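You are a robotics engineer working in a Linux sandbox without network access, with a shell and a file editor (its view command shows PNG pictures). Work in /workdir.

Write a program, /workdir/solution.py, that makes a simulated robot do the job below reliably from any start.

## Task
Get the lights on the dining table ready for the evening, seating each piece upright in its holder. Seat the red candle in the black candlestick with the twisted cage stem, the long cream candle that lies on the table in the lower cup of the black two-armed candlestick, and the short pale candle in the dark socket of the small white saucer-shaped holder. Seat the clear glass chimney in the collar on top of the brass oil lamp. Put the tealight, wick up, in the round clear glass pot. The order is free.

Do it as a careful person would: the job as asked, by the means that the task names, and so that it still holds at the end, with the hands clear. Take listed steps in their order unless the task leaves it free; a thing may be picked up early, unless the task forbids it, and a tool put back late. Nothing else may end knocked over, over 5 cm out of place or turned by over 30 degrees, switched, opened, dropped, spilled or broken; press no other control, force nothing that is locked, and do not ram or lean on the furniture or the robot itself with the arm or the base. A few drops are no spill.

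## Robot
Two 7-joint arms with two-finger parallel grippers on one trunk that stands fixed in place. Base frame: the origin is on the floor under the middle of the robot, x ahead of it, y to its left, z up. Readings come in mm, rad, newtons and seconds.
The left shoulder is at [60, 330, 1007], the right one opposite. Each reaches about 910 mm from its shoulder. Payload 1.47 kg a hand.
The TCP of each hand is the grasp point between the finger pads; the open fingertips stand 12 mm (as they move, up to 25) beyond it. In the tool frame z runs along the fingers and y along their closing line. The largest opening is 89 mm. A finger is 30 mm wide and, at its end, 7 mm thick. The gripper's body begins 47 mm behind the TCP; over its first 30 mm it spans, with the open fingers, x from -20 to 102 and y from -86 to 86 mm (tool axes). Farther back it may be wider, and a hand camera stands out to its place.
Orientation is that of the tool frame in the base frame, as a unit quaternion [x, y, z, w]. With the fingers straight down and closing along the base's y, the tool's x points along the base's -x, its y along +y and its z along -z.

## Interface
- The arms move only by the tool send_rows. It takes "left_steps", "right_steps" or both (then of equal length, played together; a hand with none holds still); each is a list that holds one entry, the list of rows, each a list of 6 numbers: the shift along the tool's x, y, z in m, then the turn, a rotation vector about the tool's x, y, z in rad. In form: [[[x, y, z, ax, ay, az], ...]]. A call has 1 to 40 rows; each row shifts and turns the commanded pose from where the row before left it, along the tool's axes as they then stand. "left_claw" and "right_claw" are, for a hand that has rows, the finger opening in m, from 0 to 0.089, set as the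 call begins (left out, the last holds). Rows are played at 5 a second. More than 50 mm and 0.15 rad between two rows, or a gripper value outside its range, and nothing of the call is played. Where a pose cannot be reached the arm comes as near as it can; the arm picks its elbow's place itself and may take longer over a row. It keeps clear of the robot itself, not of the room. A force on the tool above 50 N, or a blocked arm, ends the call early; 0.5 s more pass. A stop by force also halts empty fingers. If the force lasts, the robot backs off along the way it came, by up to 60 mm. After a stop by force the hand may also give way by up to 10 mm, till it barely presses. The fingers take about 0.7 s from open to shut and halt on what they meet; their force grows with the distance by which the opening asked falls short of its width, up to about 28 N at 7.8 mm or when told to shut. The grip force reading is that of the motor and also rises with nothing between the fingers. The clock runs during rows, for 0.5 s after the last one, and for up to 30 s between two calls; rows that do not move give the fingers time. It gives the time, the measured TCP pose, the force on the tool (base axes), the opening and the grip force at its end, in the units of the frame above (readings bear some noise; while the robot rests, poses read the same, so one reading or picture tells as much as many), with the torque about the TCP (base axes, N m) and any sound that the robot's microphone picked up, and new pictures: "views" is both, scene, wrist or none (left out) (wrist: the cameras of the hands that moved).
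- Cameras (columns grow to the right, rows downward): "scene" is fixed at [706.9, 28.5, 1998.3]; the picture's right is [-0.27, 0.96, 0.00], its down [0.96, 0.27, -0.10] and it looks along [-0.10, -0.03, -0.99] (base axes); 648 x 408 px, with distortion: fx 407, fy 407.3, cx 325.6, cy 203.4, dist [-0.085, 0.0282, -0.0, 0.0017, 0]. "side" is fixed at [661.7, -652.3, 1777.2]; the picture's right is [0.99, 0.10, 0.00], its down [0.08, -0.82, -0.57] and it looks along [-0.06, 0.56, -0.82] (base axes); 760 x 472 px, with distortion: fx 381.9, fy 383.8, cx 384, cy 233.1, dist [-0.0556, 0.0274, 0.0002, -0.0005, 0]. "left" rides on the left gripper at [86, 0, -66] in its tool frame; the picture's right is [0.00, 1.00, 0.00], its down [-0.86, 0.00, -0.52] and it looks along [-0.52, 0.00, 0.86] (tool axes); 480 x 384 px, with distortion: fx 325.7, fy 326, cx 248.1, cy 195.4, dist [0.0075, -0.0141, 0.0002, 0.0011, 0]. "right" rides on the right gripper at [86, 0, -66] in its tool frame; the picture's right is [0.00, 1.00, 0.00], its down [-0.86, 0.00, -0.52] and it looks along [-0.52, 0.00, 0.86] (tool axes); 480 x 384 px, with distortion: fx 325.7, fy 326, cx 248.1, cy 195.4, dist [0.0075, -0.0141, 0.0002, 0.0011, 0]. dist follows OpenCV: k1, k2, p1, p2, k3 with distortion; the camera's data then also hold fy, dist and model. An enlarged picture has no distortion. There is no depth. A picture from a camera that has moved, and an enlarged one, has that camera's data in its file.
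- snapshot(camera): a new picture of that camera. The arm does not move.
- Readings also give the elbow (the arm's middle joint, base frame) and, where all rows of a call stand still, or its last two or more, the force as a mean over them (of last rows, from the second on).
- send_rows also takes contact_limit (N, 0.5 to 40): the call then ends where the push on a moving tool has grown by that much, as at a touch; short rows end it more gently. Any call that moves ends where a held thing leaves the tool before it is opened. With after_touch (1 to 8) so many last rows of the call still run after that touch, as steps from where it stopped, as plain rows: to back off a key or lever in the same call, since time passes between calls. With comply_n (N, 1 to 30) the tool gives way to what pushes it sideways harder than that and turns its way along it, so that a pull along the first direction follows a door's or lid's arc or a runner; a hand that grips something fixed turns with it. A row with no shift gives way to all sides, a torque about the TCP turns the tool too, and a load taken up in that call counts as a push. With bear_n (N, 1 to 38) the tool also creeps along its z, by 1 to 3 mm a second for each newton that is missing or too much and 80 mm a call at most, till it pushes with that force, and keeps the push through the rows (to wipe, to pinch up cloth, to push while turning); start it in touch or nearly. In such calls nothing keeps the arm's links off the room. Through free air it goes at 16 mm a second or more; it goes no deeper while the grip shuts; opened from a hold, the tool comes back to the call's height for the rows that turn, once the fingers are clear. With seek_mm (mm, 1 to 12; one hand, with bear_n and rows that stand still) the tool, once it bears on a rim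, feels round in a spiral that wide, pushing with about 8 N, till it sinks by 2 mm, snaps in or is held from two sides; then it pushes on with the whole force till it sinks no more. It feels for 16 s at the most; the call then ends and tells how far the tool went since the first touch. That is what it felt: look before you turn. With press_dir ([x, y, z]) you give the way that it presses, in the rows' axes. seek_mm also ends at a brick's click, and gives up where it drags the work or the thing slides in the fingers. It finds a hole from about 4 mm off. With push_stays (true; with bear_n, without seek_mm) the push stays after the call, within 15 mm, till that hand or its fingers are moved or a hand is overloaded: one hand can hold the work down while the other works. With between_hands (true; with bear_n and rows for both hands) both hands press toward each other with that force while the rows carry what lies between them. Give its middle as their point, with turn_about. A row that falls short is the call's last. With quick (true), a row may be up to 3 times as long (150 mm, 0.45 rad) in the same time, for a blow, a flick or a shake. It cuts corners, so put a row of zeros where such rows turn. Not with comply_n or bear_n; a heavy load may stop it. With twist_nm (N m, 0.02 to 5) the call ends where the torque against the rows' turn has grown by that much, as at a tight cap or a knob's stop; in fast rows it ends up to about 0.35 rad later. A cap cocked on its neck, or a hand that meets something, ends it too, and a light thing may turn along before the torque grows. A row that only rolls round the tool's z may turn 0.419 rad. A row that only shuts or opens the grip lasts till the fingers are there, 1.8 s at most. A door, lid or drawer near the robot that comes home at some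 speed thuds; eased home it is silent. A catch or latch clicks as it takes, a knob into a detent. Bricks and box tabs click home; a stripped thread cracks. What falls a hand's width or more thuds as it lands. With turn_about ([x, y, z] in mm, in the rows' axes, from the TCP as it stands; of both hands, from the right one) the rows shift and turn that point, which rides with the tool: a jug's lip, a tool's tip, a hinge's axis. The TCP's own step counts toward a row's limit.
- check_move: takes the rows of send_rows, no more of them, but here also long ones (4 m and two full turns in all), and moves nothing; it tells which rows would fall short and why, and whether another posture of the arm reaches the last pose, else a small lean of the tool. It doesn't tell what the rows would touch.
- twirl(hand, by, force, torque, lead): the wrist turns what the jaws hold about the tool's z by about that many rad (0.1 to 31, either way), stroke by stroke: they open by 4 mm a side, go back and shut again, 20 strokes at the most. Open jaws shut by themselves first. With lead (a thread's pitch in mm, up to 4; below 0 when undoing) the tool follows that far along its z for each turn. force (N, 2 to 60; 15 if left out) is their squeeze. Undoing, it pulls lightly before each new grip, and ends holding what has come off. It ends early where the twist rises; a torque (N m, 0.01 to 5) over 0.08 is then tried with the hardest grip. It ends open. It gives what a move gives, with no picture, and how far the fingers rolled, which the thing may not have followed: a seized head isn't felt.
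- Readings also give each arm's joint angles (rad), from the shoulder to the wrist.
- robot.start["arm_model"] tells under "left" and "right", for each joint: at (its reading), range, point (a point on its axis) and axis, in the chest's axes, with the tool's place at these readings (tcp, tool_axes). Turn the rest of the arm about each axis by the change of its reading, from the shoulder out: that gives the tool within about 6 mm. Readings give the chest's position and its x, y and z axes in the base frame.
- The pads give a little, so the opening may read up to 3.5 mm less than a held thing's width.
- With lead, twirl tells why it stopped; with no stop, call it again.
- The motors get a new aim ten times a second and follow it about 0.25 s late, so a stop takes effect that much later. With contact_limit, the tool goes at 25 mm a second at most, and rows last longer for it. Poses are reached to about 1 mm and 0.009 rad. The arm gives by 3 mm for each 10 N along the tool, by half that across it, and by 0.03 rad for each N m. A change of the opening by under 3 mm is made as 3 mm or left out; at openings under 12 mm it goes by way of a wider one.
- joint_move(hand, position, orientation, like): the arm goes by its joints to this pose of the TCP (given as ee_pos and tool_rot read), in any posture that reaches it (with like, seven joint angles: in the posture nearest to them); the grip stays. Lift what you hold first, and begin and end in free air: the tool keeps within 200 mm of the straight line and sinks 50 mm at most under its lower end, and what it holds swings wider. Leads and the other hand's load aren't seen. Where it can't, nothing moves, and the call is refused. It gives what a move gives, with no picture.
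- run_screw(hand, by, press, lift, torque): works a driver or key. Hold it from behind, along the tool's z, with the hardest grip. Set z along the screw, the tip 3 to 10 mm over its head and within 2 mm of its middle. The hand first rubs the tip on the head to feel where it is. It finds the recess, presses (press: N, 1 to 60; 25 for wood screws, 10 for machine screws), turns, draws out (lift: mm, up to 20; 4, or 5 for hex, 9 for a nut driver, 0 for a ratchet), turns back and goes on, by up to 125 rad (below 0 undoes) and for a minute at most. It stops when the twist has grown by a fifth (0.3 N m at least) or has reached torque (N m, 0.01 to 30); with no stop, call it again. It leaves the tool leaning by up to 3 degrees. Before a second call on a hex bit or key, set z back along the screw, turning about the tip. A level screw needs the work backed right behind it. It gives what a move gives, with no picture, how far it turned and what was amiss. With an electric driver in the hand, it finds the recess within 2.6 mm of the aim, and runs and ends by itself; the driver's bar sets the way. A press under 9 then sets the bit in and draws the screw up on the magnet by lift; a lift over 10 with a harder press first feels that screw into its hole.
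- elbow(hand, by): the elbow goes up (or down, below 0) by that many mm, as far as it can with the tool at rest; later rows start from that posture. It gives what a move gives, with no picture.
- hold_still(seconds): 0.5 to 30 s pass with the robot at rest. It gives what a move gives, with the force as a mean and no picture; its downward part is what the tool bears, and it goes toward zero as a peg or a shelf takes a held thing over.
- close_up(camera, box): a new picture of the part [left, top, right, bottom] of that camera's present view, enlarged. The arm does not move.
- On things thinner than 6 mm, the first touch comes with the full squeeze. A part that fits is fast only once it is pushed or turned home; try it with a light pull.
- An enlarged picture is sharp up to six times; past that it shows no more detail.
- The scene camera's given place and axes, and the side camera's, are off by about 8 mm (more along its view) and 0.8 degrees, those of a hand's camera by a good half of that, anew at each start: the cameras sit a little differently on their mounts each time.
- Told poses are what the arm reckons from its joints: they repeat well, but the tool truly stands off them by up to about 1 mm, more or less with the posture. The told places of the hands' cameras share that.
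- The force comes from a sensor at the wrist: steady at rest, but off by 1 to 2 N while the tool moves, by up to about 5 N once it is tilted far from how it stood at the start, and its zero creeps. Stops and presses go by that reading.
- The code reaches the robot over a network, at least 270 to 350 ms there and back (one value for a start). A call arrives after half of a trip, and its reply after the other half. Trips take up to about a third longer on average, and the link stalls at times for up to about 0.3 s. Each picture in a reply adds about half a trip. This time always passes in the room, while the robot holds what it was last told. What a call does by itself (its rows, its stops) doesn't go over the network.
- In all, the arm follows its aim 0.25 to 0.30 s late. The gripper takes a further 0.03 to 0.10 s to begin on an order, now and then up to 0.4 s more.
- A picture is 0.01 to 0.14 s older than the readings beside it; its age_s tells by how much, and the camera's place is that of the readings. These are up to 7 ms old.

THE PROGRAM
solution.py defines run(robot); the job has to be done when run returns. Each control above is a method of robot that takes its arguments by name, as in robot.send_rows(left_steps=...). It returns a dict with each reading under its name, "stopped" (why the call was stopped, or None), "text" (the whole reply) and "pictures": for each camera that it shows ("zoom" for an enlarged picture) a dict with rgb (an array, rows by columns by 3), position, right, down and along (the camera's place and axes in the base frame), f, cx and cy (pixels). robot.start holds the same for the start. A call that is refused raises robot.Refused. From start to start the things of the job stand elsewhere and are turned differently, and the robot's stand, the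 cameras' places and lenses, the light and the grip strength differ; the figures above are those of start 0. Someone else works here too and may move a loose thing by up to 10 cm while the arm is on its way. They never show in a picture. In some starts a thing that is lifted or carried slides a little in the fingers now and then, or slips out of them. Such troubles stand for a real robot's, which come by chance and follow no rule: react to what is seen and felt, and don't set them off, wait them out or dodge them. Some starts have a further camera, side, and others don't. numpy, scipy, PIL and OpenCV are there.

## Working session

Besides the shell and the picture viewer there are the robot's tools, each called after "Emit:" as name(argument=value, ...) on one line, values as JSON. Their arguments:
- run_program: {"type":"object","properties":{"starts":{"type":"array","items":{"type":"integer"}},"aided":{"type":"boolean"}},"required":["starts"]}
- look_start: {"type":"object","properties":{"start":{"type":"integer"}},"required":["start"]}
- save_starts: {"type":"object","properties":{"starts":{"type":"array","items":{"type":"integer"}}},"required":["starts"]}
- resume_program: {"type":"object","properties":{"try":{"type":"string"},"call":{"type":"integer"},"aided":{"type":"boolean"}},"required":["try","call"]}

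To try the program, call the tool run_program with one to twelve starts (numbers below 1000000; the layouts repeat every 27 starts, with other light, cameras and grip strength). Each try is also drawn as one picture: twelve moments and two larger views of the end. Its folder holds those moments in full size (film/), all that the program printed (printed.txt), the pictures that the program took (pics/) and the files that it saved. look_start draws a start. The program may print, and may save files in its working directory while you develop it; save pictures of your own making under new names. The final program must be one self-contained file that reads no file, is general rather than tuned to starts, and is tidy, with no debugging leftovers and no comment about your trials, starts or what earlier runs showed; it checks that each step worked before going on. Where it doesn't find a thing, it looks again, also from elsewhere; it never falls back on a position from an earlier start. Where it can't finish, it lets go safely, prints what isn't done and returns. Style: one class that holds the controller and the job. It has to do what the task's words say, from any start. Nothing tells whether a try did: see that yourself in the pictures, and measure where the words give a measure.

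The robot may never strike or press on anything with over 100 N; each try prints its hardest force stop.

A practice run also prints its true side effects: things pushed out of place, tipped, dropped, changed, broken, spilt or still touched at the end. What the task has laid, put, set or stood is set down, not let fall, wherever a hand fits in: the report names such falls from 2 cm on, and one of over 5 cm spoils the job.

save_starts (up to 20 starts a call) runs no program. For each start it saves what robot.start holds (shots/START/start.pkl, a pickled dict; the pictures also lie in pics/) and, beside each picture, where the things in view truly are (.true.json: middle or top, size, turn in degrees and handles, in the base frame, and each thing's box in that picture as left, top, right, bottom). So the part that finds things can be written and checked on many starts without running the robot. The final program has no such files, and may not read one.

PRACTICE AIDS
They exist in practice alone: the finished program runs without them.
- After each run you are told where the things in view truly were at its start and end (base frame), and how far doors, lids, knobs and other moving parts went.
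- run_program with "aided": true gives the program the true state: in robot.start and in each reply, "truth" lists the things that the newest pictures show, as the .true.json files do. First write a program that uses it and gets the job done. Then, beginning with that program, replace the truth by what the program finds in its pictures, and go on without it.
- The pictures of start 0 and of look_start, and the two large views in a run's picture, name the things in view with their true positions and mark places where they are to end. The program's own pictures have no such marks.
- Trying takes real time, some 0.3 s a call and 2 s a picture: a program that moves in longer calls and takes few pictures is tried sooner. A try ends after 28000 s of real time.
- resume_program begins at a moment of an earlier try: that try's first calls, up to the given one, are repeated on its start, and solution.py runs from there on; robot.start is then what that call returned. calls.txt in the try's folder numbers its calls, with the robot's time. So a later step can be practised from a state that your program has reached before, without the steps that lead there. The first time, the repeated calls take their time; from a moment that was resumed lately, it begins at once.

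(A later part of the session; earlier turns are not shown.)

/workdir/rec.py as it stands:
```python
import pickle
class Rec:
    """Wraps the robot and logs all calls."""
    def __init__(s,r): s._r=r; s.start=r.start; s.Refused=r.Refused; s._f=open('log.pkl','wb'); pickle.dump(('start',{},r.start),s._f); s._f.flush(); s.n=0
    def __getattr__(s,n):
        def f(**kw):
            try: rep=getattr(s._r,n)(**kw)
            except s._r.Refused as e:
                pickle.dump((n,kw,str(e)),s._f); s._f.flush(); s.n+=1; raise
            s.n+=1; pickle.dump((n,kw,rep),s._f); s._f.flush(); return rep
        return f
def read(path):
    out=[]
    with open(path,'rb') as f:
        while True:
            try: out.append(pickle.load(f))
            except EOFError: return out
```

```bash
cd /workdir && cat src/3c_find.py
```

```text
    # ---------------------------------------------------------------- outlines

    @staticmethod
    def edge_points(name):
        """A table of the points that may lie on a thing's outline.

        Columns: radius, height, angle, the slopes of the faces below and above, how many of those two must
        face the camera, the offset of the part, and its kind. A row with -1 faces lies on a side, and its
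        angle tells which.
        """
        rows, flat = [], 30.0

        def add_ring(radius, height, below, above, faces, offset, kind):
            count = int(np.clip(radius, 14, 48))
            rows.extend((radius, height, 2 * np.pi * (k + 0.5) / count, below, above, faces, offset, kind)
                        for k in range(count))

        for kind, profile, offset in (part for part in SHAPES[name] if part[0] is not None):
            slopes = [(r1 - r0) / (z1 - z0) for (r0, z0), (r1, z1) in zip(profile, profile[1:])]
            for (radius, height), below, above in zip(profile, [flat] + slopes, slopes + [-flat]):
                if below > above:
                    add_ring(radius, height, below, above, 1, offset, kind)
            for a, b, slope in zip(profile, profile[1:], slopes):
                count = int((b[1] - a[1]) / 6)
                rows.extend((*(np.array(a) + (k + 0.5) / count * np.subtract(b, a)), side, slope, slope, -1,
                             offset, kind) for k in range(count) for side in (1, -1))
        for kind, radius, height, slope, facing in RIMS.get(name, []):
            add_ring(radius, height, slope, slope, 2 * facing, 0, kind)
        return np.array(rows)

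    @staticmethod
    def outline(view, edges, feet, axes, ways):
        """For rows of poses: each edge point, its outward direction across the view, and whether it is an edge."""
        radius, height, angle, below, above, faces, offset = edges[:, :7].T
        axis = axes[:, None]
        base = feet[:, None] + offset[:, None] * ways[:, None]
        to_camera = view["at"] - base
        level = (to_camera * axis).sum(2)
        to_camera = to_camera - level[..., None] * axis
        distance = np.linalg.norm(to_camera, axis=2) + 1e-6
        toward = to_camera / distance[..., None]
        beside = np.cross(axis, toward)
        level = level - height
        graze = (radius + below * level) / distance
        side = faces < 0
        angle = np.where(side, angle * np.arccos(graze.clip(-1, 1)), angle)
        cos, sin = np.cos(angle)[..., None], np.sin(angle)[..., None]
        radial = cos * toward + sin * beside
        points = base + height[:, None] * axis + radius[:, None] * radial
        facing = sum(distance * cos[..., 0] - radius - slope * level > 0 for slope in (below, above))
        rise = sum(slope / np.hypot(1, slope) for slope in (below, above)) * (faces == 1)
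        spread = sum(1 / np.hypot(1, slope) for slope in (below, above))
        tangent = np.where(side[:, None], axis + below[:, None] * radial, cos * beside - sin * toward)
        across = unit(np.cross(tangent, points - view["at"]))
        across *= np.sign((across * (spread[:, None] * radial - rise[:, None] * axis)).sum(2, keepdims=True))
        valid = np.where(side, np.abs(graze) < 0.98, facing == faces)
        if np.any(edges[:, 7] == THICK_GLASS):
            girth, waist = edges[radius.argmax(), :2]
            part = (height - waist) / np.where(np.abs(level) < 1, 1, -level)
            crossing = (1 - part[..., None]) * radius[:, None] * radial + (part * distance)[..., None] * toward
            valid &= (edges[:, 7] == THROUGH_GLASS) | (radius == girth) | (np.linalg.norm(crossing, axis=2) > girth)
        return points, across, valid

    def carried(self, hand, pose=None):
        """A hand's load as a thing in the base frame."""
        (tcp, axes), load = pose or self.pose(hand), self.held[hand]
        return dict(foot=tcp + axes @ load["foot"], axis=axes @ load["axis"], way=UP)

    def usable(self, view, name, at=None, behind=None):
        """The part of a view that is not taken up by the robot or by another thing, nearer than a point if given."""
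        taken = view["hidden"].copy()
        depth = np.inf if at is None else np.linalg.norm(at - view["at"]) + 30
        for other, thing in {**self.things, **view["loads"]}.items():
            if other in (name, behind, "pot", "chimney"):
                continue
            frame = tool_frame(thing["axis"], thing["axis"][[1, 2, 0]] + [0.3, 0, 0])
            for _, profile, offset in SHAPES[other]:
                rings = np.vstack([self.ring(16) * (radius + 1.5) + height * UP for radius, height in profile])
                points = thing["foot"] + offset * thing["way"] + rings @ frame.T
                if np.linalg.norm(points - view["at"], axis=1).min() < depth:
                    self.paint(view, taken, points)
        return 1 - taken.astype(np.float32)

    @staticmethod
    def evidence(inside, step, kinds):
        """How well the colours inside edges, and their steps from outside, agree with these kinds of edge."""
        agreement = (step * STEPS[kinds.astype(int)]).sum(-1)
        if np.any(kinds >= GLASS):
            tinted = np.maximum(np.abs(step[..., 0] - step[..., 1]) / 0.16, np.abs(step[..., 0]) / 0.8)
            return agreement * (3 - 2 * tinted).clip(0, 1)
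        if np.any(kinds == WAX):
            pale = np.minimum((inside[..., 1] - inside[..., 0] + 0.24) / 0.1, (inside[..., 1] - 4) / 0.3)
            return agreement + pale.clip(0, 1) * np.maximum(4 * np.linalg.norm(step, axis=-1) - agreement, 0)
        if np.any(kinds == METAL):
            return agreement * np.where(kinds == METAL, (3 - 4 * step[..., 1]).clip(0, 1), 1)
        if np.any(kinds == BRASS):
            return np.where(kinds == BRASS, 2.5 * np.linalg.norm(step, axis=-1), agreement)
        return agreement

    def score(self, views, masks, edges, feet, axes, ways, width):
        """For rows of poses, how clearly the views show this outline (1 at best), and how many outlines they see."""
        total, count, full = np.zeros((3, len(feet)))
        for view, mask in zip(views, masks):
            ends = self.project(view, feet + axes * np.percentile(edges[:, 1], [0, 50, 100])[:, None, None])
            near = np.flatnonzero((np.abs(ends / mask.shape[::-1] - 0.5) < 0.7).all(2).any(0))
            for part in np.array_split(near, len(near) // 2000 + 1) if len(near) else []:
                points, across, valid = self.outline(view, edges, feet[part], axes[part], ways[part])
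                inner, outer = (self.project(view, points + sign * width * across) for sign in (-1, 1))
                seen = valid & (self.sample(mask, inner) + self.sample(mask, outer) > 1.99)
                inside, outside = self.sample(view["log"], inner), self.sample(view["log"], outer)
                total[part] += (self.evidence(inside, inside - outside, edges[:, 7]).clip(-1, 1) * seen).sum(1)
                count[part] += seen.sum(1)
                full[part] = np.maximum(full[part], valid.sum(1))
        return total / np.maximum(count, 0.45 * full * len(views) ** 0.5 + 1), count / np.maximum(full, 1)

    def nearest_edges(self, view, pixels, normals, kinds, reach):
        """The clearest edge along each normal within reach, and its strength."""
        offsets = np.arange(-reach - 1.5, reach + 1.6, 0.5)
        profile = self.sample(view["rgb"], pixels[:, None] + offsets[:, None] * normals[:, None]) + 6
        level = np.sqrt(profile.min(1, keepdims=True) * profile.max(1, keepdims=True))
        strength = self.evidence(np.log(profile[:, :-4]), (profile[:, :-4] - profile[:, 4:]) / level, kinds[:, None])
        offsets = offsets[2:-2]
        peaks = (strength[:, 1:-1] >= strength[:, :-2]) & (strength[:, 1:-1] >= strength[:, 2:])
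        best = (peaks * (np.tanh(strength / 2) * np.exp(-0.5 * (offsets / reach) ** 2))[:, 1:-1]).argmax(1) + 1
        before, peak, after = (strength[np.arange(len(best)), best + k] for k in (-1, 0, 1))
        shift = offsets[best] + 0.25 * ((after - before) / np.maximum(2 * peak - before - after, 1e-6)).clip(-1, 1)
        return pixels + shift[:, None] * normals, np.where((peak >= before) & (peak >= after), peak, 0)

    def fit(self, views, parts, spread, hand=None, reaches=(5, 2.5, 1.2, 1.2)):
        """Adjust poses to the edges in the views, in the frame of this hand's camera if a hand is named.

        Each part is (edge table, masks, build), where build turns a vector of adjustments, each expected
        within its spread, into (foot, axis, way, swell). Each view may also be a little out of place.
        Gives the adjustments, for each part the share of its outline that was found, and the views put right.
        """
        count = len(spread)
        slack = [0.25 if view["camera"] == hand else 2.5 if hand else 0.8 for view in views]
        spread = np.r_[spread, np.repeat(slack, 3)]

        def trace(k, edges, build, x):
            foot, axis, way, swell = build(x[:count] * spread[:count])
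            foot = foot + slack[k] * x[count + 3 * k:count + 3 * k + 3]
            swollen = edges + np.eye(edges.shape[1])[0] * swell
            points, across, valid = self.outline(views[k], swollen, foot[None], axis[None], way[None])
            pixels = self.project(views[k], points[0])
            return pixels, self.project(views[k], points[0] + across[0]) - pixels, valid[0]

        x, shares = np.zeros(len(spread)), np.zeros(len(parts))
        for reach in reaches:
            errors, slopes, owners, expected = [], [], [], np.ones(len(parts))
            for (p, (edges, masks, build)), k in product(enumerate(parts), range(len(views))):
                pixels, normals, valid = trace(k, edges, build, x)
                valid &= self.sample(masks[k], pixels + normals) + self.sample(masks[k], pixels - normals) > 1.99
                if valid.sum() < 6:
                    continue
                expected[p] += valid.sum()
                scale, normals = np.median(np.linalg.norm(normals[valid], axis=1)), unit(normals)
                found, strength = self.nearest_edges(views[k], pixels, normals, edges[:, 7], max(2, reach * scale))
                valid &= strength > 0.2
                weights = normals * np.sqrt(strength.clip(0, 1))[:, None] / np.hypot(0.4, 0.3 * scale)
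                rows = np.zeros((len(pixels), len(x)))
                for i in (*range(count), *range(count + 3 * k, count + 3 * k + 3)):
                    moved = trace(k, edges, build, x + 1e-3 * np.eye(len(x))[i])[0]
                    rows[:, i] = ((moved - pixels) * weights).sum(1) / 1e-3
                errors.append(((pixels - found) * weights).sum(1)[valid])
                slopes.append(rows[valid])
                owners += [p] * valid.sum()
            if len(owners) < 10:
                return np.zeros(count), np.zeros(len(parts)), views
            errors, slopes, change = np.concatenate(errors), np.vstack(slopes), np.zeros(len(x))
            for loose in np.geomspace(1.5 * reach, 1, 8):
                weight = 0.3 / (1 + ((errors + slopes @ change) / loose) ** 2)
                change = -np.linalg.solve(slopes.T * weight @ slopes + np.eye(len(x)), slopes.T * weight @ errors + x)
            x = x + change
            shares = np.bincount(owners, np.abs(errors + slopes @ change) < 2, len(parts)) / expected
        x = x * spread
        return x[:count], shares, [dict(view, at=view["at"] - shift)
                                   for view, shift in zip(views, x[count:].reshape(-1, 3))]

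    # ---------------------------------------------------------------- finding things

    @staticmethod
    def resting(name, places, angles, rest):
        """Feet, axes and directions of a thing that rests with its middle over these table points."""
        ways = np.column_stack([np.cos(angles), np.sin(angles), 0 * angles])
        half = PIECES.get(name, {}).get("length", 0) / 2
        height, slope = PIECES[name]["lying"] if rest == LYING else (half, rest)
        axes = unit(ways * (rest == LYING) + slope * UP)
        return places + height * UP - half * axes, axes, ways

    @staticmethod
    def middle(name, thing):
        return thing["foot"] + PIECES.get(name, {}).get("length", 0) / 2 * thing["axis"]

    def search(self, name, views, low, high, rest):
        """The best-looking place of a thing on the table within a rectangle: (score, thing)."""
        edges, masks, lying = self.edges[name], [self.usable(view, name) for view in views], rest == LYING

        def rate(places, angles, edges, width):
            return self.score(views, masks, edges, *self.resting(name, places, angles, rest), width)[0]

        places = self.table_points(np.maximum(low, (self.table_edge, -2000)), high, 6).reshape(-1, 3)
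        for other in self.things:
            for x, y, radius, bottom, _ in self.cylinders(other) if other != name else []:
                if bottom < self.table + 5:
                    places = places[np.hypot(places[:, 0] - x, places[:, 1] - y) > min(radius, 50) + 4]
        if not len(places):
            return 0.0, None
        angles = np.zeros(len(places))
        if lying or name == "twin stick":
            core, period = edges[edges[:, 6] == 0], np.pi if "candle" in name else 2 * np.pi
            if lying:
                core = core[np.abs(core[:, 1] - PIECES[name]["length"] / 2) < 40][::3]
            tried = np.arange(0, period, np.pi / 14) if lying else [0]
            first = np.max([rate(places, angles + angle, core, 4) for angle in tried], 0)
            places = places[np.argsort(-first)[:150 if lying else 40]]
            turns = np.arange(0, period, np.pi / 36)
            places, angles = np.repeat(places, len(turns), 0), np.tile(turns, len(places))
        scores = rate(places, angles, edges[::3] if len(edges) > 60 else edges, 4)
        picks = []
        for _ in range(6):
            picks.append(scores.argmax())
            scores[np.linalg.norm(places - places[picks[-1]], axis=1) < 15] = -1
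        steps = np.arange(-4.5, 5, 1.5)
        nudges = np.array(list(product(steps, steps, (-0.03, 0, 0.03) if lying else (0,))))
        places = (places[picks][:, None] + nudges * [1, 1, 0]).reshape(-1, 3)
        angles = (angles[picks][:, None] + nudges[:, 2]).ravel()
        scores = rate(places, angles, edges, 2)
        best = scores.argmax()
        return scores[best], dict(zip(POSE, (part[best] for part in self.resting(name, places, angles, rest))))

    def nudged(self, name, thing, shift, turn):
        """A thing shifted, and turned about its middle."""
        axis, way = thing["axis"] @ turned(turn).T, thing["way"] @ turned(turn).T
        return dict(foot=self.middle(name, thing) + shift - self.middle(name, dict(foot=0, axis=axis)),
                    axis=axis, way=way)

    def refine(self, name, thing, views, hand=None, loose=False):
        """A thing's pose adjusted to the views, flat on the table unless loose: (score, outlines seen, thing)."""
        def build(x):
            return *self.nudged(name, thing, x[:3], x[3:6]).values(), x[6]

        masks = [self.usable(view, name, thing["foot"]) for view in views]
        spread = [6, 6, 4, 0.08, 0.08, 0.08, 0.2] if loose else [6, 6, 1, 1e-5, 1e-5, 0.06, 0.2]
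        x, _, views = self.fit(views, [(self.visible_edges(name, thing), masks, build)], spread, hand)
        rating = self.rate(name, self.nudged(name, thing, x[:3], x[3:6]), views)
        if not loose:
            x[2:5] = 0
        return *rating, self.nudged(name, thing, x[:3], x[3:6])

    def in_holder(self, name, thing):
        """Whether a piece's foot is within the rim of its holder."""
        holder = PIECES.get(name, {}).get("holder")
        if holder not in self.things:
            return False
        offset = thing["foot"] - self.things[holder]["foot"]
        return (np.hypot(*offset[:2]) < (45 if holder == "pot" else 10)
                and HOLDERS[holder]["seat"] - 8 < offset[2] < HOLDERS[holder]["rim"])

    def raised_edges(self, name):
        """The edge table of a long piece that is not seen against the table."""
        edges = self.edges[name].copy()
        edges[edges[:, 7] == PALE, 7] = WAX
        return edges

    def visible_edges(self, name, thing):
        """A thing's edge table without what its holder hides."""
        if name == "tealight" or not self.in_holder(name, thing):
            return self.edges[name]
        return self.raised_edges(name)[self.edges[name][:, 1] > 25]

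    def rate(self, name, thing, views):
        """How clearly the views show a thing in this pose, and how many of its outlines they see."""
        masks = [self.usable(view, name, thing["foot"]) for view in views]
        return np.ravel(self.score(views, masks, self.visible_edges(name, thing),
                                   *(thing[key][None] for key in POSE), 2))

    def wick_contrast(self, name, end, outward, views):
        """How clearly the views show a thin line that stands out from this end of a candle."""
        contrasts = [0.0]
        for view in views:
            across = unit(np.cross(outward, view["at"] - end))
            points = end + np.arange(2, 6.1, 0.5)[:, None, None] * outward + np.arange(-5, 5.1, 0.5)[:, None] * across
            pixels = self.project(view, points)
            if self.sample(self.usable(view, name, end), pixels).min() > 0.99:
                shade = self.sample(view["log"], pixels)
                left, right = shade[:, 6:-6] - shade[:, :-12], shade[:, 6:-6] - shade[:, 12:]
                ridge = np.maximum(np.minimum(left, right), np.minimum(-left, -right))
                contrasts.append(np.median(ridge, 0).max())
        return np.mean(sorted(contrasts)[-2:])

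    def wick_forward(self, name, thing, views):
        """The candle with its axis toward its wick, or None where the views do not tell."""
        top = thing["foot"] + PIECES[name]["length"] * thing["axis"]
        ahead = self.wick_contrast(name, top, thing["axis"], views)
        behind = self.wick_contrast(name, thing["foot"], -thing["axis"], views)
        if abs(ahead - behind) < 0.06 + 0.5 * min(ahead, behind):
            return None
        return thing if ahead > behind else dict(foot=top, axis=-thing["axis"], way=-thing["way"])

    def find(self, name, views, around=None, hand=None):
        """Look for a thing on the table, everywhere or around a point: (score, thing), or (0, None)."""
        low, high = (self.table_edge, -600), (self.table_edge + 500, 560)
        if around is not None:
            low, high = around[:2] - 125, around[:2] + 125
        found = [(0.0, None)]
        for rest in PIECES.get(name, {}).get("rests", (STANDING,)):
            score, thing = self.search(name, views, low, high, rest)
            if score > CLEAR[name]:
                found.append(self.refine(name, thing, views, hand)[::2])
                if found[-1][0] > CLEAR[name] + 0.15:
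                    break
        return max((pair for pair in found if pair[0] > CLEAR[name] or not pair[1]), key=lambda pair: pair[0])

    def put(self, name, thing):
        """Note a thing's pose; a piece that is seated in it goes along."""
        for piece in self.seated:
            if PIECES[piece]["holder"] == name and name in self.things:
                self.things[piece]["foot"] = self.things[piece]["foot"] + thing["foot"] - self.things[name]["foot"]
        self.things[name] = thing
        self.doubted.discard(name)

    def relocate(self, name, views, hand=None):
        """Bring a thing's pose up to date; gives whether it has been moved."""
        old = self.things[name]
        score, seen, thing = self.refine(name, old, views, hand, loose=self.off_table(name, old))
        if score < 0.9 or "candle" in name:
            other_score, other = self.find(name, views, self.middle(name, old), hand)
            if other_score > score + 0.08:
                score, thing = other_score, self.orient(name, other, views)
        if thing is None or score < 0.22 * min(seen, 1):
            if all(view["camera"] != "scene" for view in views):
                return self.relocate(name, views + self.overview(), hand)
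            self.doubted.add(name)
            raise RuntimeError(f"the {name} is no longer where it was")
        self.put(name, thing)
        return (np.linalg.norm(thing["foot"] - old["foot"]) > 8
                or np.linalg.norm(thing["axis"] - old["axis"]) > 0.12)

    def off_table(self, name, thing):
        """Whether a piece rests on something else than the bare table."""
        if name not in PIECES:
            return False
        height = PIECES[name]["lying"][0] if rest_of(thing) == LYING else PIECES[name]["length"] / 2
        return abs(self.middle(name, thing)[2] - self.table - height) > 3

    def orient(self, name, thing, views):
        """A lying candle with its axis toward its wick, with a closer look if need be; None if that fails."""
        if not thing or "candle" not in name or rest_of(thing) != LYING:
            return thing
        ends = [thing["foot"] + along * thing["axis"] + corner
                for along in (0, PIECES[name]["length"]) for corner in 25 * self.ring(4)]
        return (self.wick_forward(name, thing, views)
                or self.wick_forward(name, thing, [self.photograph("scene", ends)]))
```

```bash
cd /workdir && cat src/3d_survey.py src/4plan.py
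```

```text
    def camera_pose(self, at, aim, down):
        """The tool pose that puts the hand's camera there, looking at a point, with the picture's down that way."""
        along, down, right = tool_frame(np.subtract(aim, at), down).T[[2, 0, 1]]
        axes = np.column_stack([-right, down, along]) @ LENS_AXES.T
        return at - axes @ LENS, axes

    def overview(self):
        """Two enlarged views of the table from the scene camera."""
        return [self.photograph("scene", [(x, y, self.table) for x in (470, 1020) for y in span])
                for span in ((-620, 60), (-120, 560))]

    def survey(self, shift):
        """Views of the whole work area from the empty hands and from above."""
        views = []
        hands = [hand for hand in HANDS if not self.held[hand]]
        for hand in hands:
            self.park(hand)
        for hand in hands:
            side = 1 if hand == "left" else -1
            self.set_fingers(hand, 89)
            for at, aim, roll in SURVEY:
                pose = self.camera_pose(np.add(at, shift) * (1, side, 1),
                                        (*np.add(aim, shift[:2]) * (1, side), self.table),
                                        -heading(side * np.radians(roll)))
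                joints, cost = self.postures(hand, [pose])
                if np.isfinite(cost[0]):
                    self.travel(hand, joints[0])
                    views.append(self.photograph(hand))
            self.park(hand)
        return views + self.overview()

    def look_around(self, wanted):
        """Survey the table, from other places again while one of these things is not found."""
        for shift in SURVEY_SHIFTS:
            views = self.survey(shift)
            if not self.things:
                views = self.calibrate(views)
                self.table_edge = self.find_table_edge(views)
            self.watch(views)
            for name in (name for name in CLEAR if name in self.doubted):
                thing = self.orient(name, self.find(name, views)[1], views)
                if not thing and name in self.handled:
                    thing = self.find_in_holder(name, views)
                if thing:
                    self.put(name, thing)
                    self.judge(name)
            if self.doubted.isdisjoint(wanted):
                break

    def find_in_holder(self, name, views, hand=None):
        """A piece's pose in its holder, or None if the views do not show it there."""
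        if PIECES.get(name, {}).get("holder") not in self.things:
            return None
        seat, length = self.seat_of(name), PIECES[name]["length"]
        steps = np.array(list(product(np.arange(-33, 34, 3.0), repeat=2))) @ np.eye(3)[:2]
        feet, axes = np.tile(seat, (len(steps), 1)), unit(UP + steps * 1.5 / length * (name != "tealight"))
        if name == "tealight":
            feet += steps
        guess = dict(foot=seat, axis=UP, way=UP)
        masks = [self.usable(view, name, seat) for view in views]
        scores = self.score(views, masks, self.visible_edges(name, guess), feet, axes, axes, 4)[0]
        best = (scores - np.minimum(2 * np.hypot(*axes[:, :2].T), 0.15)).argmax()
        score, seen, thing = self.refine(name, dict(guess, foot=feet[best], axis=axes[best]), views, hand, loose=True)
        self.debug = score, seen, thing
        return thing if score > 0.3 and seen > 0.5 and self.in_holder(name, thing) else None

    def judge(self, name):
        """Count a piece as seated only while it is known to stand upright in its holder."""
        thing = self.things[name]
        if self.in_holder(name, thing) and thing["axis"][2] > np.cos(np.radians(15 if name == "tealight" else 8)):
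            self.seated.add(name)
        else:
            self.seated.discard(name)

    def watch(self, views):
        """Follow up any thing that the views show to have left its place."""
        for name in self.standing(*self.seated, *self.doubted):
            score, seen = self.rate(name, self.things[name], views)
            if seen > 0.5 and score < 0.7 * CLEAR[name]:
                other_score, other = self.find(name, views, self.middle(name, self.things[name]))
                if other_score > score + 0.25 and (other := self.orient(name, other, views)):
                    self.put(name, other)

    def measure(self, hand, views):
        """Find how the load sits in the fingers and where its holder is; gives whether both were seen.

        The views are the hand's own and one from the side. Between the pads the load can only slide along
        and across its axis and swing about the closing line.
        """
        load, (tcp, axes) = self.held[hand], self.pose(hand)
        name, piece = load["name"], self.carried(hand)
        holder = PIECES[name]["holder"]
        reach = (tcp - piece["foot"]) @ piece["axis"]
        across = np.cross(axes[:, 1], piece["axis"])
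        edges, stand, top = self.raised_edges(name), self.things[holder], self.edges[holder]
        top = top[np.abs(top[:, 1] - HOLDERS[holder]["seat"]) < 40]
        masks = [self.usable(view, name, tcp, holder) for view in views]
        holder_masks = [self.usable(view, holder, self.seat_of(name)) for view in views]

        def slid(x):
            axis = piece["axis"] @ turned(x[..., 2:3] * axes[:, 1] + x[..., 4:5] * across).swapaxes(-1, -2)
            grip = piece["foot"] + reach * piece["axis"] + x[..., 1:2] * across + x[..., 3:4] * axes[:, 1]
            return grip - (reach + x[..., :1]) * axis, axis

        def likeness(slides, views, widths):
            feet, tilts = slid(slides)
            return np.mean([self.score([view], [mask], edges, feet, tilts, tilts, width)[0]
                            for view, mask, width in zip(views, masks, widths)], 0)

        def oddity(slides):
            return 0.05 * np.minimum(np.linalg.norm(slides[:, :3] / (8, 6, 0.1), axis=1), 2)

        slides = np.array(list(product(np.arange(-30, 31, 2), np.arange(-12, 13, 3), np.arange(-0.45, 0.46, 0.03),
                                       [0], [0])))
        scores = likeness(slides, views, (1.0, 2.5)) - oddity(slides)
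        guess, results = np.zeros(5), []
        for _ in range(4):
            parts = [(edges, masks, lambda x, guess=guess: (*slid(guess + x[:5]), UP, x[5])),
                     (top, holder_masks, lambda x: (stand["foot"] + x[6:9], UP, stand["way"], x[9]))]
            x, shares, righted = self.fit(views, parts, [4, 4, 0.04, 0.3, 0.004, 0.2, 3, 3, 2, 0.1], hand)
            slide = (guess + x[:5])[None]
            results.append(((likeness(slide, righted, (0.7, 1.5)) - oddity(slide))[0], shares[1], slide[0], x[6:9]))
            scores[np.linalg.norm((slides - guess)[:, :3] / (5, 5, 0.08), axis=1) < 1] = -1
            guess = slides[scores.argmax()]
        score, share, slide, shift = max(results, key=lambda result: result[0])
        self.debug = results, score, share, slide, shift
        if score < 0.3 or share < 0.2:
            return False
        foot, axis = slid(slide)
        load.update(foot=axes.T @ (foot - tcp), axis=axes.T @ axis)
        self.put(holder, dict(stand, foot=stand["foot"] + shift))
        return True
    # ---------------------------------------------------------------- planning

    def grasp(self, name, thing, style):
        """The tool pose on a piece for a style of grasp: (lean toward the foot, distance from it, heading).

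        On a lying piece the heading is 0 for the camera on the foot's side, or half a turn for the other side.
        """
        lean, along, angle = style
        foot, axis = thing["foot"], thing["axis"]
        lying = rest_of(thing) == LYING
        if name == "tealight" and not lying:
            axes = tool_frame(np.cos(lean) * heading(angle) - np.sin(lean) * UP, UP + heading(angle))
            return self.middle(name, thing) + (along - 7.5) * UP - axes @ [-11, 0, fingertip(37)], axes
        inward, camera_side = (-UP, -np.cos(angle) * axis) if lying else (heading(angle), -axis)
        axes = tool_frame(np.cos(lean) * tool_frame(axis, inward)[:, 0] - np.sin(lean) * axis, camera_side)
        tcp = foot + along * axis - 6 * axes[:, 2]
        corner = tcp[2] + fingertip(PIECES[name]["width"]) * axes[2, 2] - 15 * abs(axes[2, 0])
        return tcp + max(self.table + 2 - corner, 0) / axes[2, 2] * axes[:, 2] if corner < self.table + 2 else tcp, axes

    def grasp_styles(self, name, thing):
        """Ways to take a piece for seating it, grouped by how it then sits in the hand, each group with a cost."""
        lying = rest_of(thing) == LYING
        if name == "tealight" and lying:
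            return [(0, [(np.radians(33), 7.5, np.pi)])]
        if name == "tealight":
            choices = [(68, 5, 0), (60, 5, 0.5), (78, 5, 0.8), (52, 5, 1.3), (44, 7, 2.6), (40, 8, 4), (35, 8, 6)]
        elif name == "chimney":
            choices = [(42, 120, 0), (32, 120, 0.4), (50, 130, 0.6), (20, 125, 1)]
        else:
            choices = [(35, 75, 0), (28, 75, 0.2), (35, 60, 0.7), (20, 75, 0.8), (28, 100, 1.5)]
        headings = [0.0] if lying else np.radians(np.arange(-90, 91, 15))
        return [(cost, [(np.radians(lean), along, angle) for angle in headings]) for lean, along, cost in choices]

    @staticmethod
    def load_in(name, thing, pose):
        """The piece as a load of a hand that grips it at this pose."""
        tcp, axes = pose
        return dict(name=name, foot=axes.T @ (thing["foot"] - tcp), axis=axes.T @ thing["axis"],
                    width=PIECES[name]["width"])

    @staticmethod
    def holding(load, foot, axis, toward):
        """The tool pose that holds the load at this foot and axis, with the fingers pointing that way."""
        axes = tool_frame(axis, toward) @ tool_frame(load["axis"], UP).T
        return foot - axes @ load["foot"], axes

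    def seat_of(self, name):
        holder = PIECES[name]["holder"]
        return self.things[holder]["foot"] + HOLDERS[holder]["seat"] * UP

    def over_rim(self, load, approach, height, back=0.0):
        """The tool pose that holds the load upright over its holder's rim.

        An approach is the fingers' heading and how far beyond the holder's middle the load is to be.
        """
        holder = PIECES[load["name"]]["holder"]
        way, beyond = heading(approach[0]), approach[1]
        foot = self.things[holder]["foot"] + (HOLDERS[holder]["rim"] + height) * UP + (beyond - back) * way
        return self.holding(load, foot, UP, way)

    def plan_seating(self, hand, load, near):
        """(cost, approach, joint angles over the rim) of the best way to seat a load, or None."""
        holder = PIECES[load["name"]]["holder"]
        outward, sight = (self.things[holder]["foot"] - self.arms[side]["point"][0] for side in (hand, OTHER[hand]))
        angles = np.arctan2(outward[1], outward[0]) + np.radians(np.arange(-48, 49, 8))
        room = dict(gap=load["width"] + PLAY, load=load, touch=holder)
        if holder == "pot":
            # The steeper the fingers and the farther beyond the middle, the deeper the hand gets into the pot.
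            approaches = np.array(list(product(angles[::2], (10, 3, -4, -11))))
            extra, depth, room["skip"] = 0.1 * (10 - approaches[:, 1]), -58 * load["axis"][2], holder
        else:
            approaches = np.column_stack([angles, 0 * angles])
            extra = 2 * np.maximum(0.8 - np.abs(angles - np.arctan2(sight[1], sight[0])), 0)
            depth = HOLDERS[holder]["rim"] - HOLDERS[holder]["seat"]
        above = [self.over_rim(load, approach, 25) for approach in approaches]
        joints, cost = self.postures(hand, above, near, **room)
        cost += extra
        for best in np.argsort(cost)[:6]:
            ends = self.over_rim(load, approaches[best], -depth - 3), self.over_rim(load, approaches[best], 40, 70)
            if np.isfinite(cost[best]) and all(self.line_is_free(hand, joints[best], above[best], end, **room)
                                               for end in ends):
                return cost[best], approaches[best], joints[best]
        return None

    def plan_taking(self, hand, name, thing, styles):
        """(cost, style, joint angles at the grasp) of the best of these grasps, or None."""
        poses = [self.grasp(name, thing, style) for style in styles]
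        room = dict(gap=PIECES[name]["width"] + PLAY, load=None, skip=name, touch=name)
        joints, cost = self.postures(hand, poses, REST, **room)
        for best in np.argsort(cost)[:4]:
            if np.isfinite(cost[best]) and self.line_is_free(
                    hand, joints[best], poses[best], self.hover(name, thing, poses[best]), **room):
                return cost[best], styles[best], joints[best]
        return None

    @staticmethod
    def hover(name, thing, pose, part=1.0):
        """The pose from which a grasp is approached, or a part of the way there."""
        tcp, axes = pose
        upright = name != "tealight" and rest_of(thing) == STANDING
        return tcp + part * (-130 * axes[:, 2] if upright else 90 * unit(UP - 0.6 * axes[:, 2])), axes

    def plan_direct(self, name, thing):
        """The best (cost, hand, style, joint angles) to take a piece so that it can be seated, or None."""
        plans = []
        for hand, (extra, styles) in product(HANDS, self.grasp_styles(name, thing)):
            if plans and extra > min(plan[0] for plan in plans):
                continue
            taking = self.plan_taking(hand, name, thing, styles)
            seating = taking and self.plan_seating(
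                hand, self.load_in(name, thing, self.grasp(name, thing, taking[1])), taking[2])
            if seating:
                plans.append((extra + taking[0] + seating[0], hand, *taking[1:]))
        return min(plans, key=lambda plan: plan[0], default=None)

    def plan_rest(self, hand, load, near):
        """(cost, thing, pose, joint angles) to put a load on the table where it is easy to take for seating.

        Candles are laid down. Anything else is stood up if the fingers point toward its foot, else laid down.
        """
        name = load["name"]
        lying = "candle" in name or load["axis"][2] > -0.3
        places = self.table_points((self.table_edge + 65, -420), (self.table_edge + 260, 430), 40).reshape(-1, 3)
        turns = np.radians(np.arange(0, 360, 45) if lying else [-30, 30])
        feet, axes, ways = self.resting(name, np.repeat(places, len(turns), 0), np.tile(turns, len(places)),
                                        LYING if lying else STANDING)
        points = feet[:, None] + np.linspace(0, PIECES[name]["length"], 9)[:, None] * axes[:, None]
        free = self.distance_to(self.standing(name), points).min(1) - PIECES[name]["radius"]
        free = np.minimum(free, points[..., 0].min(1) - self.table_edge - 25)
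        things = [dict(zip(POSE, pose)) for pose, room in zip(zip(feet, axes, ways), free) if room > 25]
        if not things:
            return None
        poses = [self.holding(load, thing["foot"], thing["axis"], -UP if lying else thing["way"]) for thing in things]
        now = self.forward(hand, near)
        effort = [np.linalg.norm(tcp - now[0][0]) / 300 + Rotation.from_matrix(now[1][0].T @ tool).magnitude() / 1.5
                  for tcp, tool in poses]
        chosen = np.argsort(effort)[:200]
        room = dict(gap=load["width"] + PLAY, load=load, touch=name)
        joints, cost = self.postures(hand, [poses[k] for k in chosen], near, **room)
        cost += np.take(effort, chosen) / 2
        again = np.full(len(chosen), 8.0)
        for taker in HANDS if PIECES[name]["holder"] in self.things else ():
            for _, styles in self.grasp_styles(name, things[0]):
                grasps = [self.grasp(name, things[k], styles[len(styles) // 2]) for k in chosen]
                if self.plan_seating(taker, self.load_in(name, things[chosen[0]], grasps[0]), REST):
                    again = np.minimum(again, self.postures(taker, grasps, REST, gap=load["width"] + PLAY, load=None,
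                                                            skip=name, touch=name)[1])
                    break
        for best in np.argsort(cost + 1.5 * again)[:6]:
            tcp, tool = poses[chosen[best]]
            if np.isfinite(cost[best]) and self.line_is_free(hand, joints[best], (tcp, tool), (tcp + 80 * UP, tool),
                                                             **room):
                return cost[best] + again[best], things[chosen[best]], (tcp, tool), joints[best]
        return None

    def plan_relay(self, name, thing):
        """The best (cost, hand, style, joint angles) to take a piece only to put it down elsewhere, or None."""
        length, headings = PIECES[name]["length"], np.radians(np.arange(-120, 121, 8))
        if rest_of(thing) == STANDING:
            styles = list(product(np.radians([22, 30, 40, 55, 70, 85]), [max(length - 35, 5)], headings))
        elif rest_of(thing) == UPTURNED:
            styles = list(product(np.radians([28, 33]), [6], headings))
        elif name == "tealight":
            styles = list(product(np.radians([25, 33, 40]), [length / 2], [np.pi]))
        else:
            alongs = [110, 140] if name == "chimney" else length * np.array([0.5, 0.33, 0.67, 0.16, 0.84])
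            styles = [(lean, along, np.pi * (lean < 0))
                      for lean, along in product(np.radians([5, 20, 40, -5, -20, -40]), alongs)]
        plans = []
        for hand in HANDS:
            taking = self.plan_taking(hand, name, thing, styles)
            rest = taking and self.plan_rest(
                hand, self.load_in(name, thing, self.grasp(name, thing, taking[1])), taking[2])
            if rest and self.plan_direct(name, rest[1]):
                plans.append((taking[0] + rest[0], hand, *taking[1:]))
        return min(plans, key=lambda plan: plan[0], default=None)

    def plan_watching(self, hand, angle):
        """Joint angles from which the other hand's camera sees a hand's load and its holder from the side."""
        load, watcher = self.held[hand], OTHER[hand]
        holder = PIECES[load["name"]]["holder"]
        rim = self.things[holder]["foot"] + HOLDERS[holder]["rim"] * UP
        arm, radii = self.arm_spheres(hand, self.joints(hand), self.gap(hand), None)
        poses, extra = [], []
        for swing, dip, distance, down in product((45, 60, 75, 90, 105), (22, 35, 48), (300, 400, 520), (UP, -UP)):
            way = heading(angle + np.radians(swing if watcher == "right" else -swing))
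            at = rim + 60 * UP + distance * (np.sin(np.radians(dip)) * UP - np.cos(np.radians(dip)) * way)
            targets = rim + np.array([0, 50, 140])[:, None, None] * UP
            lines = targets + np.linspace(65 / distance, 1, 25)[:, None] * (at - targets)
            open_air = np.minimum(self.distance_to(self.standing(), lines),
                                  (np.linalg.norm(lines[:, :, None] - arm[0], axis=3) - radii).min(2)).min(1)
            poses.append(self.camera_pose(at, rim + 60 * UP, down))
            extra.append(((swing - 90) / 35) ** 2 + ((dip - 32) / 25) ** 2 + distance / 400
                         + np.maximum(25 - open_air, 0) @ [0.08, 0.08, 0.03])
        order = np.argsort(extra)
        joints, cost = self.postures(watcher, [poses[k] for k in order])
        cost += np.take(extra, order)
        if not np.isfinite(cost.min()):
            raise RuntimeError(f"the {watcher} hand finds no place to watch from")
        return joints[cost.argmin()]
```

```bash
cd /workdir && cat dev.py replay.py showlog.py t21.py; ls runs | tail -20
```

```text
import sys,time,traceback,pickle
from core import *
from rec import Rec
from off import NAMES
np.set_printoptions(precision=2,suppress=True,linewidth=200)
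class Dev(TableLights):
    tru={}; t0=0
    def call(s,control,**kw):
        if not hasattr(s,'sf'): s.sf=open('states.pkl','wb')
        pickle.dump((s.robot.n+1,pickle.dumps({k:getattr(s,k) for k in ('things','held','mounts','bias','table','table_edge','seated','setbacks','doubted','handled')})),s.sf); s.sf.flush()
        r=super().call(control,**kw)
        if r.get('stopped'): s.pr('  stopped',control,r['stopped'][:75])
        if r.get('sound') or 'sound' in r['text'].lower(): s.pr('  SOUND',[l for l in r['text'].split('\n') if 'sound' in l.lower()])
        for t in r.get('truth') or []:
            n=NAMES.get(t['name'],t['name']); p=np.array(t.get('top',t.get('centre',[0,0,0])),float)
            if n=='spare candle': n='red candle' if np.linalg.norm(p-s.mid('red candle'))<np.linalg.norm(p-s.mid('cream candle')) else 'cream candle'
            if n not in CLEAR or (n=='pot' and 'top' not in t): continue
            if n in s.tru and n in s.things and n in s.standing() and s.state['t']>s.t0+.5 and np.linalg.norm(s.tru[n][0]-p)>4: s.pr('  TRUTH moved',n,s.tru[n][0],p,t.get('tilt',0),t.get('yaw',0))
            s.tru[n]=(p,t.get('tilt',0),t.get('yaw',0))
        return r
    def mid(s,n):
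        for h,l in s.held.items():
            if l and l['name']==n: return s.middle(n,s.carried(h))
        if n in s.things: return s.middle(n,s.things[n])
        return s.tru[n][0] if n in s.tru else np.array([0 if n=='red candle' else 1300,0,0])
    def dump(s,tag,views):
        from rp import draw
        T={**s.things,**{l['name']:s.carried(h) for h,l in s.held.items() if l}}
        cv2.imwrite(f'{tag}{s.robot.n:03}.jpg',np.hstack([draw(s,v,T) for v in views]))
    def pr(s,*a): print(f"[{s.robot.n} {s.state['t']:.0f}s]",*a,flush=True,file=s.out)
    out=None
    def step(s,name):
        try: return super().step(name)
        except RuntimeError as e: s.pr('!!',name,e); raise
    def err(s,n):
        if n not in s.tru or n not in s.things: return ''
        return (s.mid(n)+(HOLDERS[n]['seat']*UP if n in HOLDERS else 0)-s.tru[n][0]).round(1),s.tru[n][1]
    def relocate(s,n,views,hand=None):
        r=super().relocate(n,views,hand); s.pr(' relocate',n,r,np.array(s.refine(n,s.things[n],views,hand)[:2]),s.err(n)); return r
    def take(s,name,hand,style,joints):
        s.pr('take',name,hand,np.degrees(style[0]).round(),style[1],np.degrees(style[2]).round(),joints); r=super().take(name,hand,style,joints); s.pr(' took',r,s.gap(hand)); return r
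    def measure(s,hand,views):
        r=super().measure(hand,views); n=s.held[hand]['name']; res,sc,sh,sl,shift=s.debug
        s.pr(' measure',r,np.array([q[0] for q in res]),round(sh,2),sl[:3],shift,'| off',s.carried(hand)['foot']-s.seat_of(n),'err',*s.err(n),s.err(PIECES[n]['holder'])[0]); return r
    def lower(s,hand):
        r=super().lower(hand); s.pr(' lower',round(r,1),s.state[hand+'_contact_force']); return r
    def find_in_holder(s,n,views,hand=None):
        s.debug=None; r=super().find_in_holder(n,views,hand)
        if s.debug and (r or hand): sc,seen,t=s.debug; s.pr(' in_holder',n,bool(r),round(sc,2),round(seen,1),t['foot']-s.seat_of(n),t['axis'][:2],s.tru.get(n))
        return r
    def lay_down(s,hand): s.pr('lay down',hand); super().lay_down(hand)
    def look_around(s,w):
        super().look_around(w); s.t0=s.t0 or s.state['t']; s.pr('looked',round(s.table,1),s.table_edge,'missing',s.doubted)
    def plan_direct(s,*a):
        r=super().plan_direct(*a); s.pr('direct',a[0],r and (round(r[0],2),r[1])); return r
    def plan_relay(s,*a):
        r=super().plan_relay(*a); s.pr('relay',r and (round(r[0],2),r[1])); return r
def run(robot):
    Dev.tru={}; Dev.out=open('dev.txt','w'); Dev(Rec(robot)).run()

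class Flip(Dev):
    """Turns the tealight upside down, forgets it, and then does the tealight's part of the job."""
    blind=False
    def relocate(s,n,views,hand=None): return False if s.blind else super().relocate(n,views,hand)
    def watch(s,views):
        if not s.blind: super().watch(views)
    def release(s,hand,thing):
        s.pr(' release at',s.middle('tealight',s.carried(hand)),s.carried(hand)['axis'],s.tru.get('tealight')); super().release(hand,thing); s.pr(' released',s.middle('tealight',thing),s.tru.get('tealight'))
    def run(s):
        s.look_around(CLEAR); s.blind=True
        t=s.things['tealight']; s.things['tealight']=dict(t,foot=t['foot']+15*UP,axis=-UP)
        for _ in range(2): s.attempt(s.step,'tealight')
        s.blind=False; s.things.pop('tealight'); s.doubted.add('tealight'); s.pr('---- flipped',s.tru['tealight'])
        for _ in range(8):
            if 'tealight' not in s.seated: s.attempt(s.step,'tealight')
        s.let_go(); print(s.seated,s.tru['tealight'])
def run(robot):
    Dev.tru={}; Dev.out=open('dev.txt','w'); globals()[open('/workdir/mode.txt').read().strip()](Rec(robot)).run()
"""Replays a logged try through the current code as long as the calls agree; stops at a call number."""
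import sys,pickle,numpy as np,cv2,glob,os
from rec import read
from rp import rundir
class Stop(BaseException): pass
class Replay:
    Refused=ValueError
    def __init__(s,L,upto): s.L=L; s.start=L[0][2]; s.n=0; s.upto=upto
    def __getattr__(s,n):
        def f(**kw):
            if s.n>=s.upto or s.n+1>=len(s.L): raise Stop()
            s.n+=1; m,k,r=s.L[s.n]
            if m!=n: print('diverged at',s.n,m,n); raise Stop()
            if not isinstance(r,dict): raise ValueError(r)
            return r
        return f
KEYS=('things','held','mounts','bias','table','table_edge','seated','setbacks','doubted')
def load(run):
    from off import Fake
    import core
    d=rundir(run); L=read(d+'/log.pkl'); S=dict(read(d+'/states.pkl'))
    def at(i):
        """the job as it was just after call i"""
        j=core.TableLights(Fake(L[0][2]))
        for n,k,r in L[1:i+1]:
            if isinstance(r,dict): j.state.update(r)
        for k,v in pickle.loads(S[i]).items(): setattr(j,k,v)
        return j
    def view(i):
        j=at(i); v=j.make_view(L[i][1]['camera'],list(L[i][2]['pictures'].values())[0]); v['i']=i
        if v['camera'] in core.HANDS: j.note_bias(v) if hasattr(j,'note_bias') else None
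        return v
    return L,at,view
if __name__=='__main__':
    import dev
    d=rundir(sys.argv[1]); L=read(d+'/log.pkl'); os.chdir(d); dev.Dev.dump=lambda *a:None
    try: dev.Dev(Replay(L,int(sys.argv[2]))).run()
    except Stop: pass
import cv2,numpy as np,sys,glob
from mont import grid
from rec import read
def rundir(a): return sorted(glob.glob('runs/*'))[-1] if a=='-' else glob.glob('runs/'+a+'*')[0]
if __name__=='__main__':
  L=read(rundir(sys.argv[1])+'/log.pkl'); ims=[]
  if len(sys.argv)==2: print([(i,k.get('camera')) for i,(n,k,r) in enumerate(L) if i and isinstance(r,dict) and r.get('pictures')]); sys.exit()
  for i in sys.argv[4:]:
    p=list(L[int(i)][2]['pictures'].values())[0]; im=p['rgb'][...,::-1]
    if p['down'][2]>0.2: im=im[::-1,::-1]
    im=cv2.resize(np.ascontiguousarray(im),None,fx=float(sys.argv[3]),fy=float(sys.argv[3]),interpolation=cv2.INTER_AREA); cv2.putText(im,i,(5,20),0,0.6,(0,255,255),1); ims.append(im)
  cv2.imwrite('v/m.png',grid(ims,int(sys.argv[2])))
from replay import *
from core import *
from mont import grid
def crop(j,v,p,r=32,size=240):
    c=j.project(v,np.array(p,float)); s=np.linalg.norm(j.project(v,np.array(p)+v['axes'][:,0]*r)-c)
    M=np.array([[size/2/s,0,size/2-c[0]*size/2/s],[0,size/2/s,size/2-c[1]*size/2/s]])
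    im=cv2.warpAffine(np.ascontiguousarray(v['raw'][...,::-1]),M,(size,size),flags=cv2.INTER_CUBIC); cv2.putText(im,str(v['i']),(5,20),0,0.6,(0,255,255),1); return im
if __name__=='__main__':
  L,at,view=load('020_start51'); ims=[]
  for i,(n,k,r) in enumerate(L[:290]):
    if i and r.get('pictures') and k.get('camera') in('right','scene'):
        if not(i<32 or 195<i<201 or i>205): continue
        v=view(i); v['raw']=list(r['pictures'].values())[0]['rgb']; j=at(i); p=[581,-232,767] if i<205 else [688,-235,767]
        c=j.project(v,np.array(p,float))
        if (c>0).all() and (c<v['raw'].shape[1::-1]).all(): ims.append(crop(j,v,p))
  cv2.imwrite('v/m.png',grid(ims[:24],6))
019_start23
019_start24
019_start25
019_start26
020_start28
020_start31
020_start34
020_start37
020_start40
020_start42
020_start43
020_start46
020_start49
020_start51
020_start52
020_start53
021_start54
021_start56
021_start57
021_start59
```

```bash
cd /workdir && cat runs/021_start56/dev.txt; echo; cat runs/021_start54/dev.txt | head -40
```

```text
[30 51s] looked 759.1 516.0 missing set()
[32 51s] direct tealight (np.float64(1.19), 'right')
[32 51s] direct tealight (np.float64(1.09), 'right')
[32 51s] relay (np.float64(2.75), 'right')
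[32 51s] take tealight right 33.0 6 8.0 [ 0.09  0.67 -0.07  2.53 -0.12 -1.06  0.04]
[44 107s]  took True 36.0
[44 107s] lay down right
[48 118s]   stopped send_rows stopped in row 16 (right hand): the force on the tool changed by as much as
[49 119s]  release at [ 580.37 -340.49  778.56] [-0. -1. -0.] (array([ 581., -343.,  779.]), 90, 179.0)
[51 124s]  released [ 581.   -340.    777.58] (array([ 581., -343.,  778.]), 90, 180.0)
[54 127s] direct tealight (np.float64(1.19), 'right')
[54 127s] relay (np.float64(3.66), 'right')
[54 127s] take tealight right 25.0 7.5 180.0 [-0.22  0.49  0.05  1.95  0.55  0.86  1.  ]
[65 149s]  took True 35.7
[65 149s] lay down right
[68 158s]   stopped send_rows stopped in row 9 (right hand): the force on the tool changed by as much as 
[69 159s]  release at [ 580.46 -260.95  779.06] [-0.  0.  1.] (array([ 582., -261.,  776.]), 173, 161.0)
[70 161s]   TRUTH moved tealight [ 582. -261.  776.] [ 581. -261.  767.] 180 160.0
[71 164s]  released [ 581.   -260.    766.58] (array([ 581., -261.,  767.]), 180, 160.0)
[71 164s] ---- flipped (array([ 581., -261.,  767.]), 180, 160.0)
[101 216s] looked 759.1 516.0 missing set()
[103 216s] direct tealight (np.float64(1.19), 'right')
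[103 216s] direct tealight (np.float64(1.11), 'right')
[103 216s] relay (np.float64(2.71), 'right')
[103 216s] take tealight right 33.0 6 -48.0 [ 0.5   0.48 -0.04  2.19 -1.5   0.93  2.56]
[108 230s]  relocate tealight False [0.96 1.44] (array([-0.5,  0.5, -0.4]), 180)
[110 234s]  relocate tealight False [1. 1.] (array([-0.8,  0.5, -0.4]), 180)
[114 244s]  took True 36.5
[114 244s] lay down right
[117 253s]   stopped send_rows stopped in row 16 (right hand): the force on the tool changed by as much as
[118 254s]  release at [ 580.22 -299.58  779.34] [ 0.  1. -0.] (array([ 581., -300.,  780.]), 90, -180.0)
[120 259s]  released [ 581.   -300.    777.58] (array([ 580., -300.,  779.]), 90, -179.0)
[123 262s] direct tealight (np.float64(1.17), 'right')
[123 262s] direct tealight (np.float64(1.17), 'right')
[123 262s] relay (np.float64(3.64), 'right')
[123 262s] take tealight right 25.0 7.5 180.0 [ 0.24  0.5  -0.03  1.93 -0.54  0.89 -0.97]
[128 274s]  relocate tealight True [0.83 1.  ] (array([ -1.7,   1.1, -12.4]), 90)
[128 274s]  took False 53.9
[131 278s] direct tealight (np.float64(1.17), 'right')
[131 278s] take tealight right 68.0 5 75.0 [ 0.07  0.41 -0.12  2.09  0.7   0.68 -1.91]
[136 284s]  relocate tealight False [0.37 1.76] (array([ -1.2,   3.5, -12.4]), 90)
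[138 290s]  relocate tealight True [0.78 1.  ] (array([ 2. , -6. , -1.4]), 90)
[139 296s]  took False 53.9
[142 298s] direct tealight (np.float64(1.17), 'right')
[142 298s] direct tealight (np.float64(1.17), 'right')
[142 298s] relay (np.float64(3.73), 'right')
[142 298s] take tealight right 25.0 7.5 180.0 [ 0.27  0.37 -0.14  2.19 -0.76  0.49 -1.4 ]
[147 308s]  relocate tealight True [0.76 0.94] (array([ 0.5, -3.5, -1.4]), 90)
[147 308s]  took False 53.9
[150 313s] direct tealight (np.float64(1.17), 'right')
[150 313s] direct tealight (np.float64(1.17), 'right')
[150 313s] relay (np.float64(3.92), 'right')
[150 313s] take tealight right 25.0 7.5 180.0 [-0.06  0.33  0.1   2.28 -1.05  0.29 -1.63]
[155 323s]  relocate tealight True [0.68 1.  ] (array([  5.7, -13.4,  -1.4]), 90)
[155 323s]  took False 53.9
[158 329s] direct tealight (np.float64(1.17), 'right')
[158 329s] direct tealight (np.float64(1.17), 'right')
[158 329s] relay (np.float64(3.66), 'right')
[158 329s] take tealight right 25.0 7.5 180.0 [ 0.24  0.45 -0.07  2.03 -0.63  0.73 -1.15]
[163 339s] !! tealight the tealight is no longer where it was
[244 516s] looked 759.1 516.0 missing {'tealight'}
[244 516s] !! tealight not found: tealight

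[30 50s] looked 757.4 514.0 missing set()
[32 50s] direct tealight (np.float64(1.19), 'right')
[32 50s] relay (np.float64(3.35), 'right')
[32 50s] take tealight right 33.0 6 -8.0 [-0.13  0.89 -0.08  1.89 -0.12 -0.64  0.13]
[44 103s]  took True 36.0
[44 103s] lay down right
[47 110s]   stopped send_rows stopped in row 5 (right hand): the held thing left the tool; the commanded 
[47 110s] !! tealight the tealight slipped out of the fingers
[76 157s] looked 757.4 514.0 missing set()
[76 157s] ---- flipped (array([ 579., -367.,  768.]), 180, 87.0)
[104 204s] looked 757.4 514.0 missing set()
[106 204s] direct tealight (np.float64(1.38), 'right')
[106 204s] direct tealight (np.float64(1.19), 'right')
[106 204s] relay (np.float64(2.66), 'right')
[106 204s] take tealight right 33.0 6 -48.0 [ 0.01  0.41  0.2   2.31 -1.82  0.9   2.62]
[113 219s]  relocate tealight False [0.84 1.28] (array([-0.1, -0.3, -3.1]), 180)
[115 223s]  relocate tealight False [0.87 1.  ] (array([-0.8, -0. , -3.1]), 180)
[119 232s]  took True 36.3
[119 232s] lay down right
[122 242s]   stopped send_rows stopped in row 15 (right hand): the force on the tool changed by as much as
[123 243s]  release at [ 577.67 -339.99  777.35] [-0.01  1.    0.  ] (array([ 580., -341.,  779.]), 90, 0.0)
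[125 248s]  released [ 579.   -340.    775.95] (array([ 583., -342.,  778.]), 90, 0.0)
[128 251s] direct tealight (np.float64(2.18), 'right')
[128 251s] take tealight right 60.0 5 -75.0 [ 0.01  0.45  0.14  2.04 -0.88  0.79  2.12]
[133 258s] !! tealight the tealight is no longer where it was
[188 365s] looked 757.4 514.0 missing set()
[190 365s] direct tealight (np.float64(2.18), 'right')
[190 365s] take tealight right 60.0 5 -75.0 [ 0.01  0.45  0.14  2.05 -0.88  0.79  2.12]
[195 397s]  relocate tealight False [0.25 1.  ] (array([  0.7,  -2.1, -13.1]), 90)
[197 402s]  relocate tealight True [0.76 1.  ] (array([-3. , 12.4, -2.1]), 90)
[198 407s]  took False 54.0
[201 410s] direct tealight (np.float64(2.18), 'right')
[201 410s] take tealight right 60.0 5 -75.0 [ 0.01  0.45  0.14  2.05 -0.88  0.79  2.12]
[206 417s] !! tealight the tealight is no longer where it was
[261 522s] looked 757.4 514.0 missing set()
[263 522s] direct tealight (np.float64(2.18), 'right')
[263 522s] take tealight right 60.0 5 -75.0 [ 0.01  0.45  0.14  2.05 -0.88  0.79  2.12]
[268 554s]  relocate tealight False [0.22 1.  ] (array([  0.8,  -1.8, -13.1]), 90)
[270 559s]  relocate tealight True [0.74 1.  ] (array([-3. , 12.7, -2.1]), 90)
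[271 564s]  took False 54.0
```

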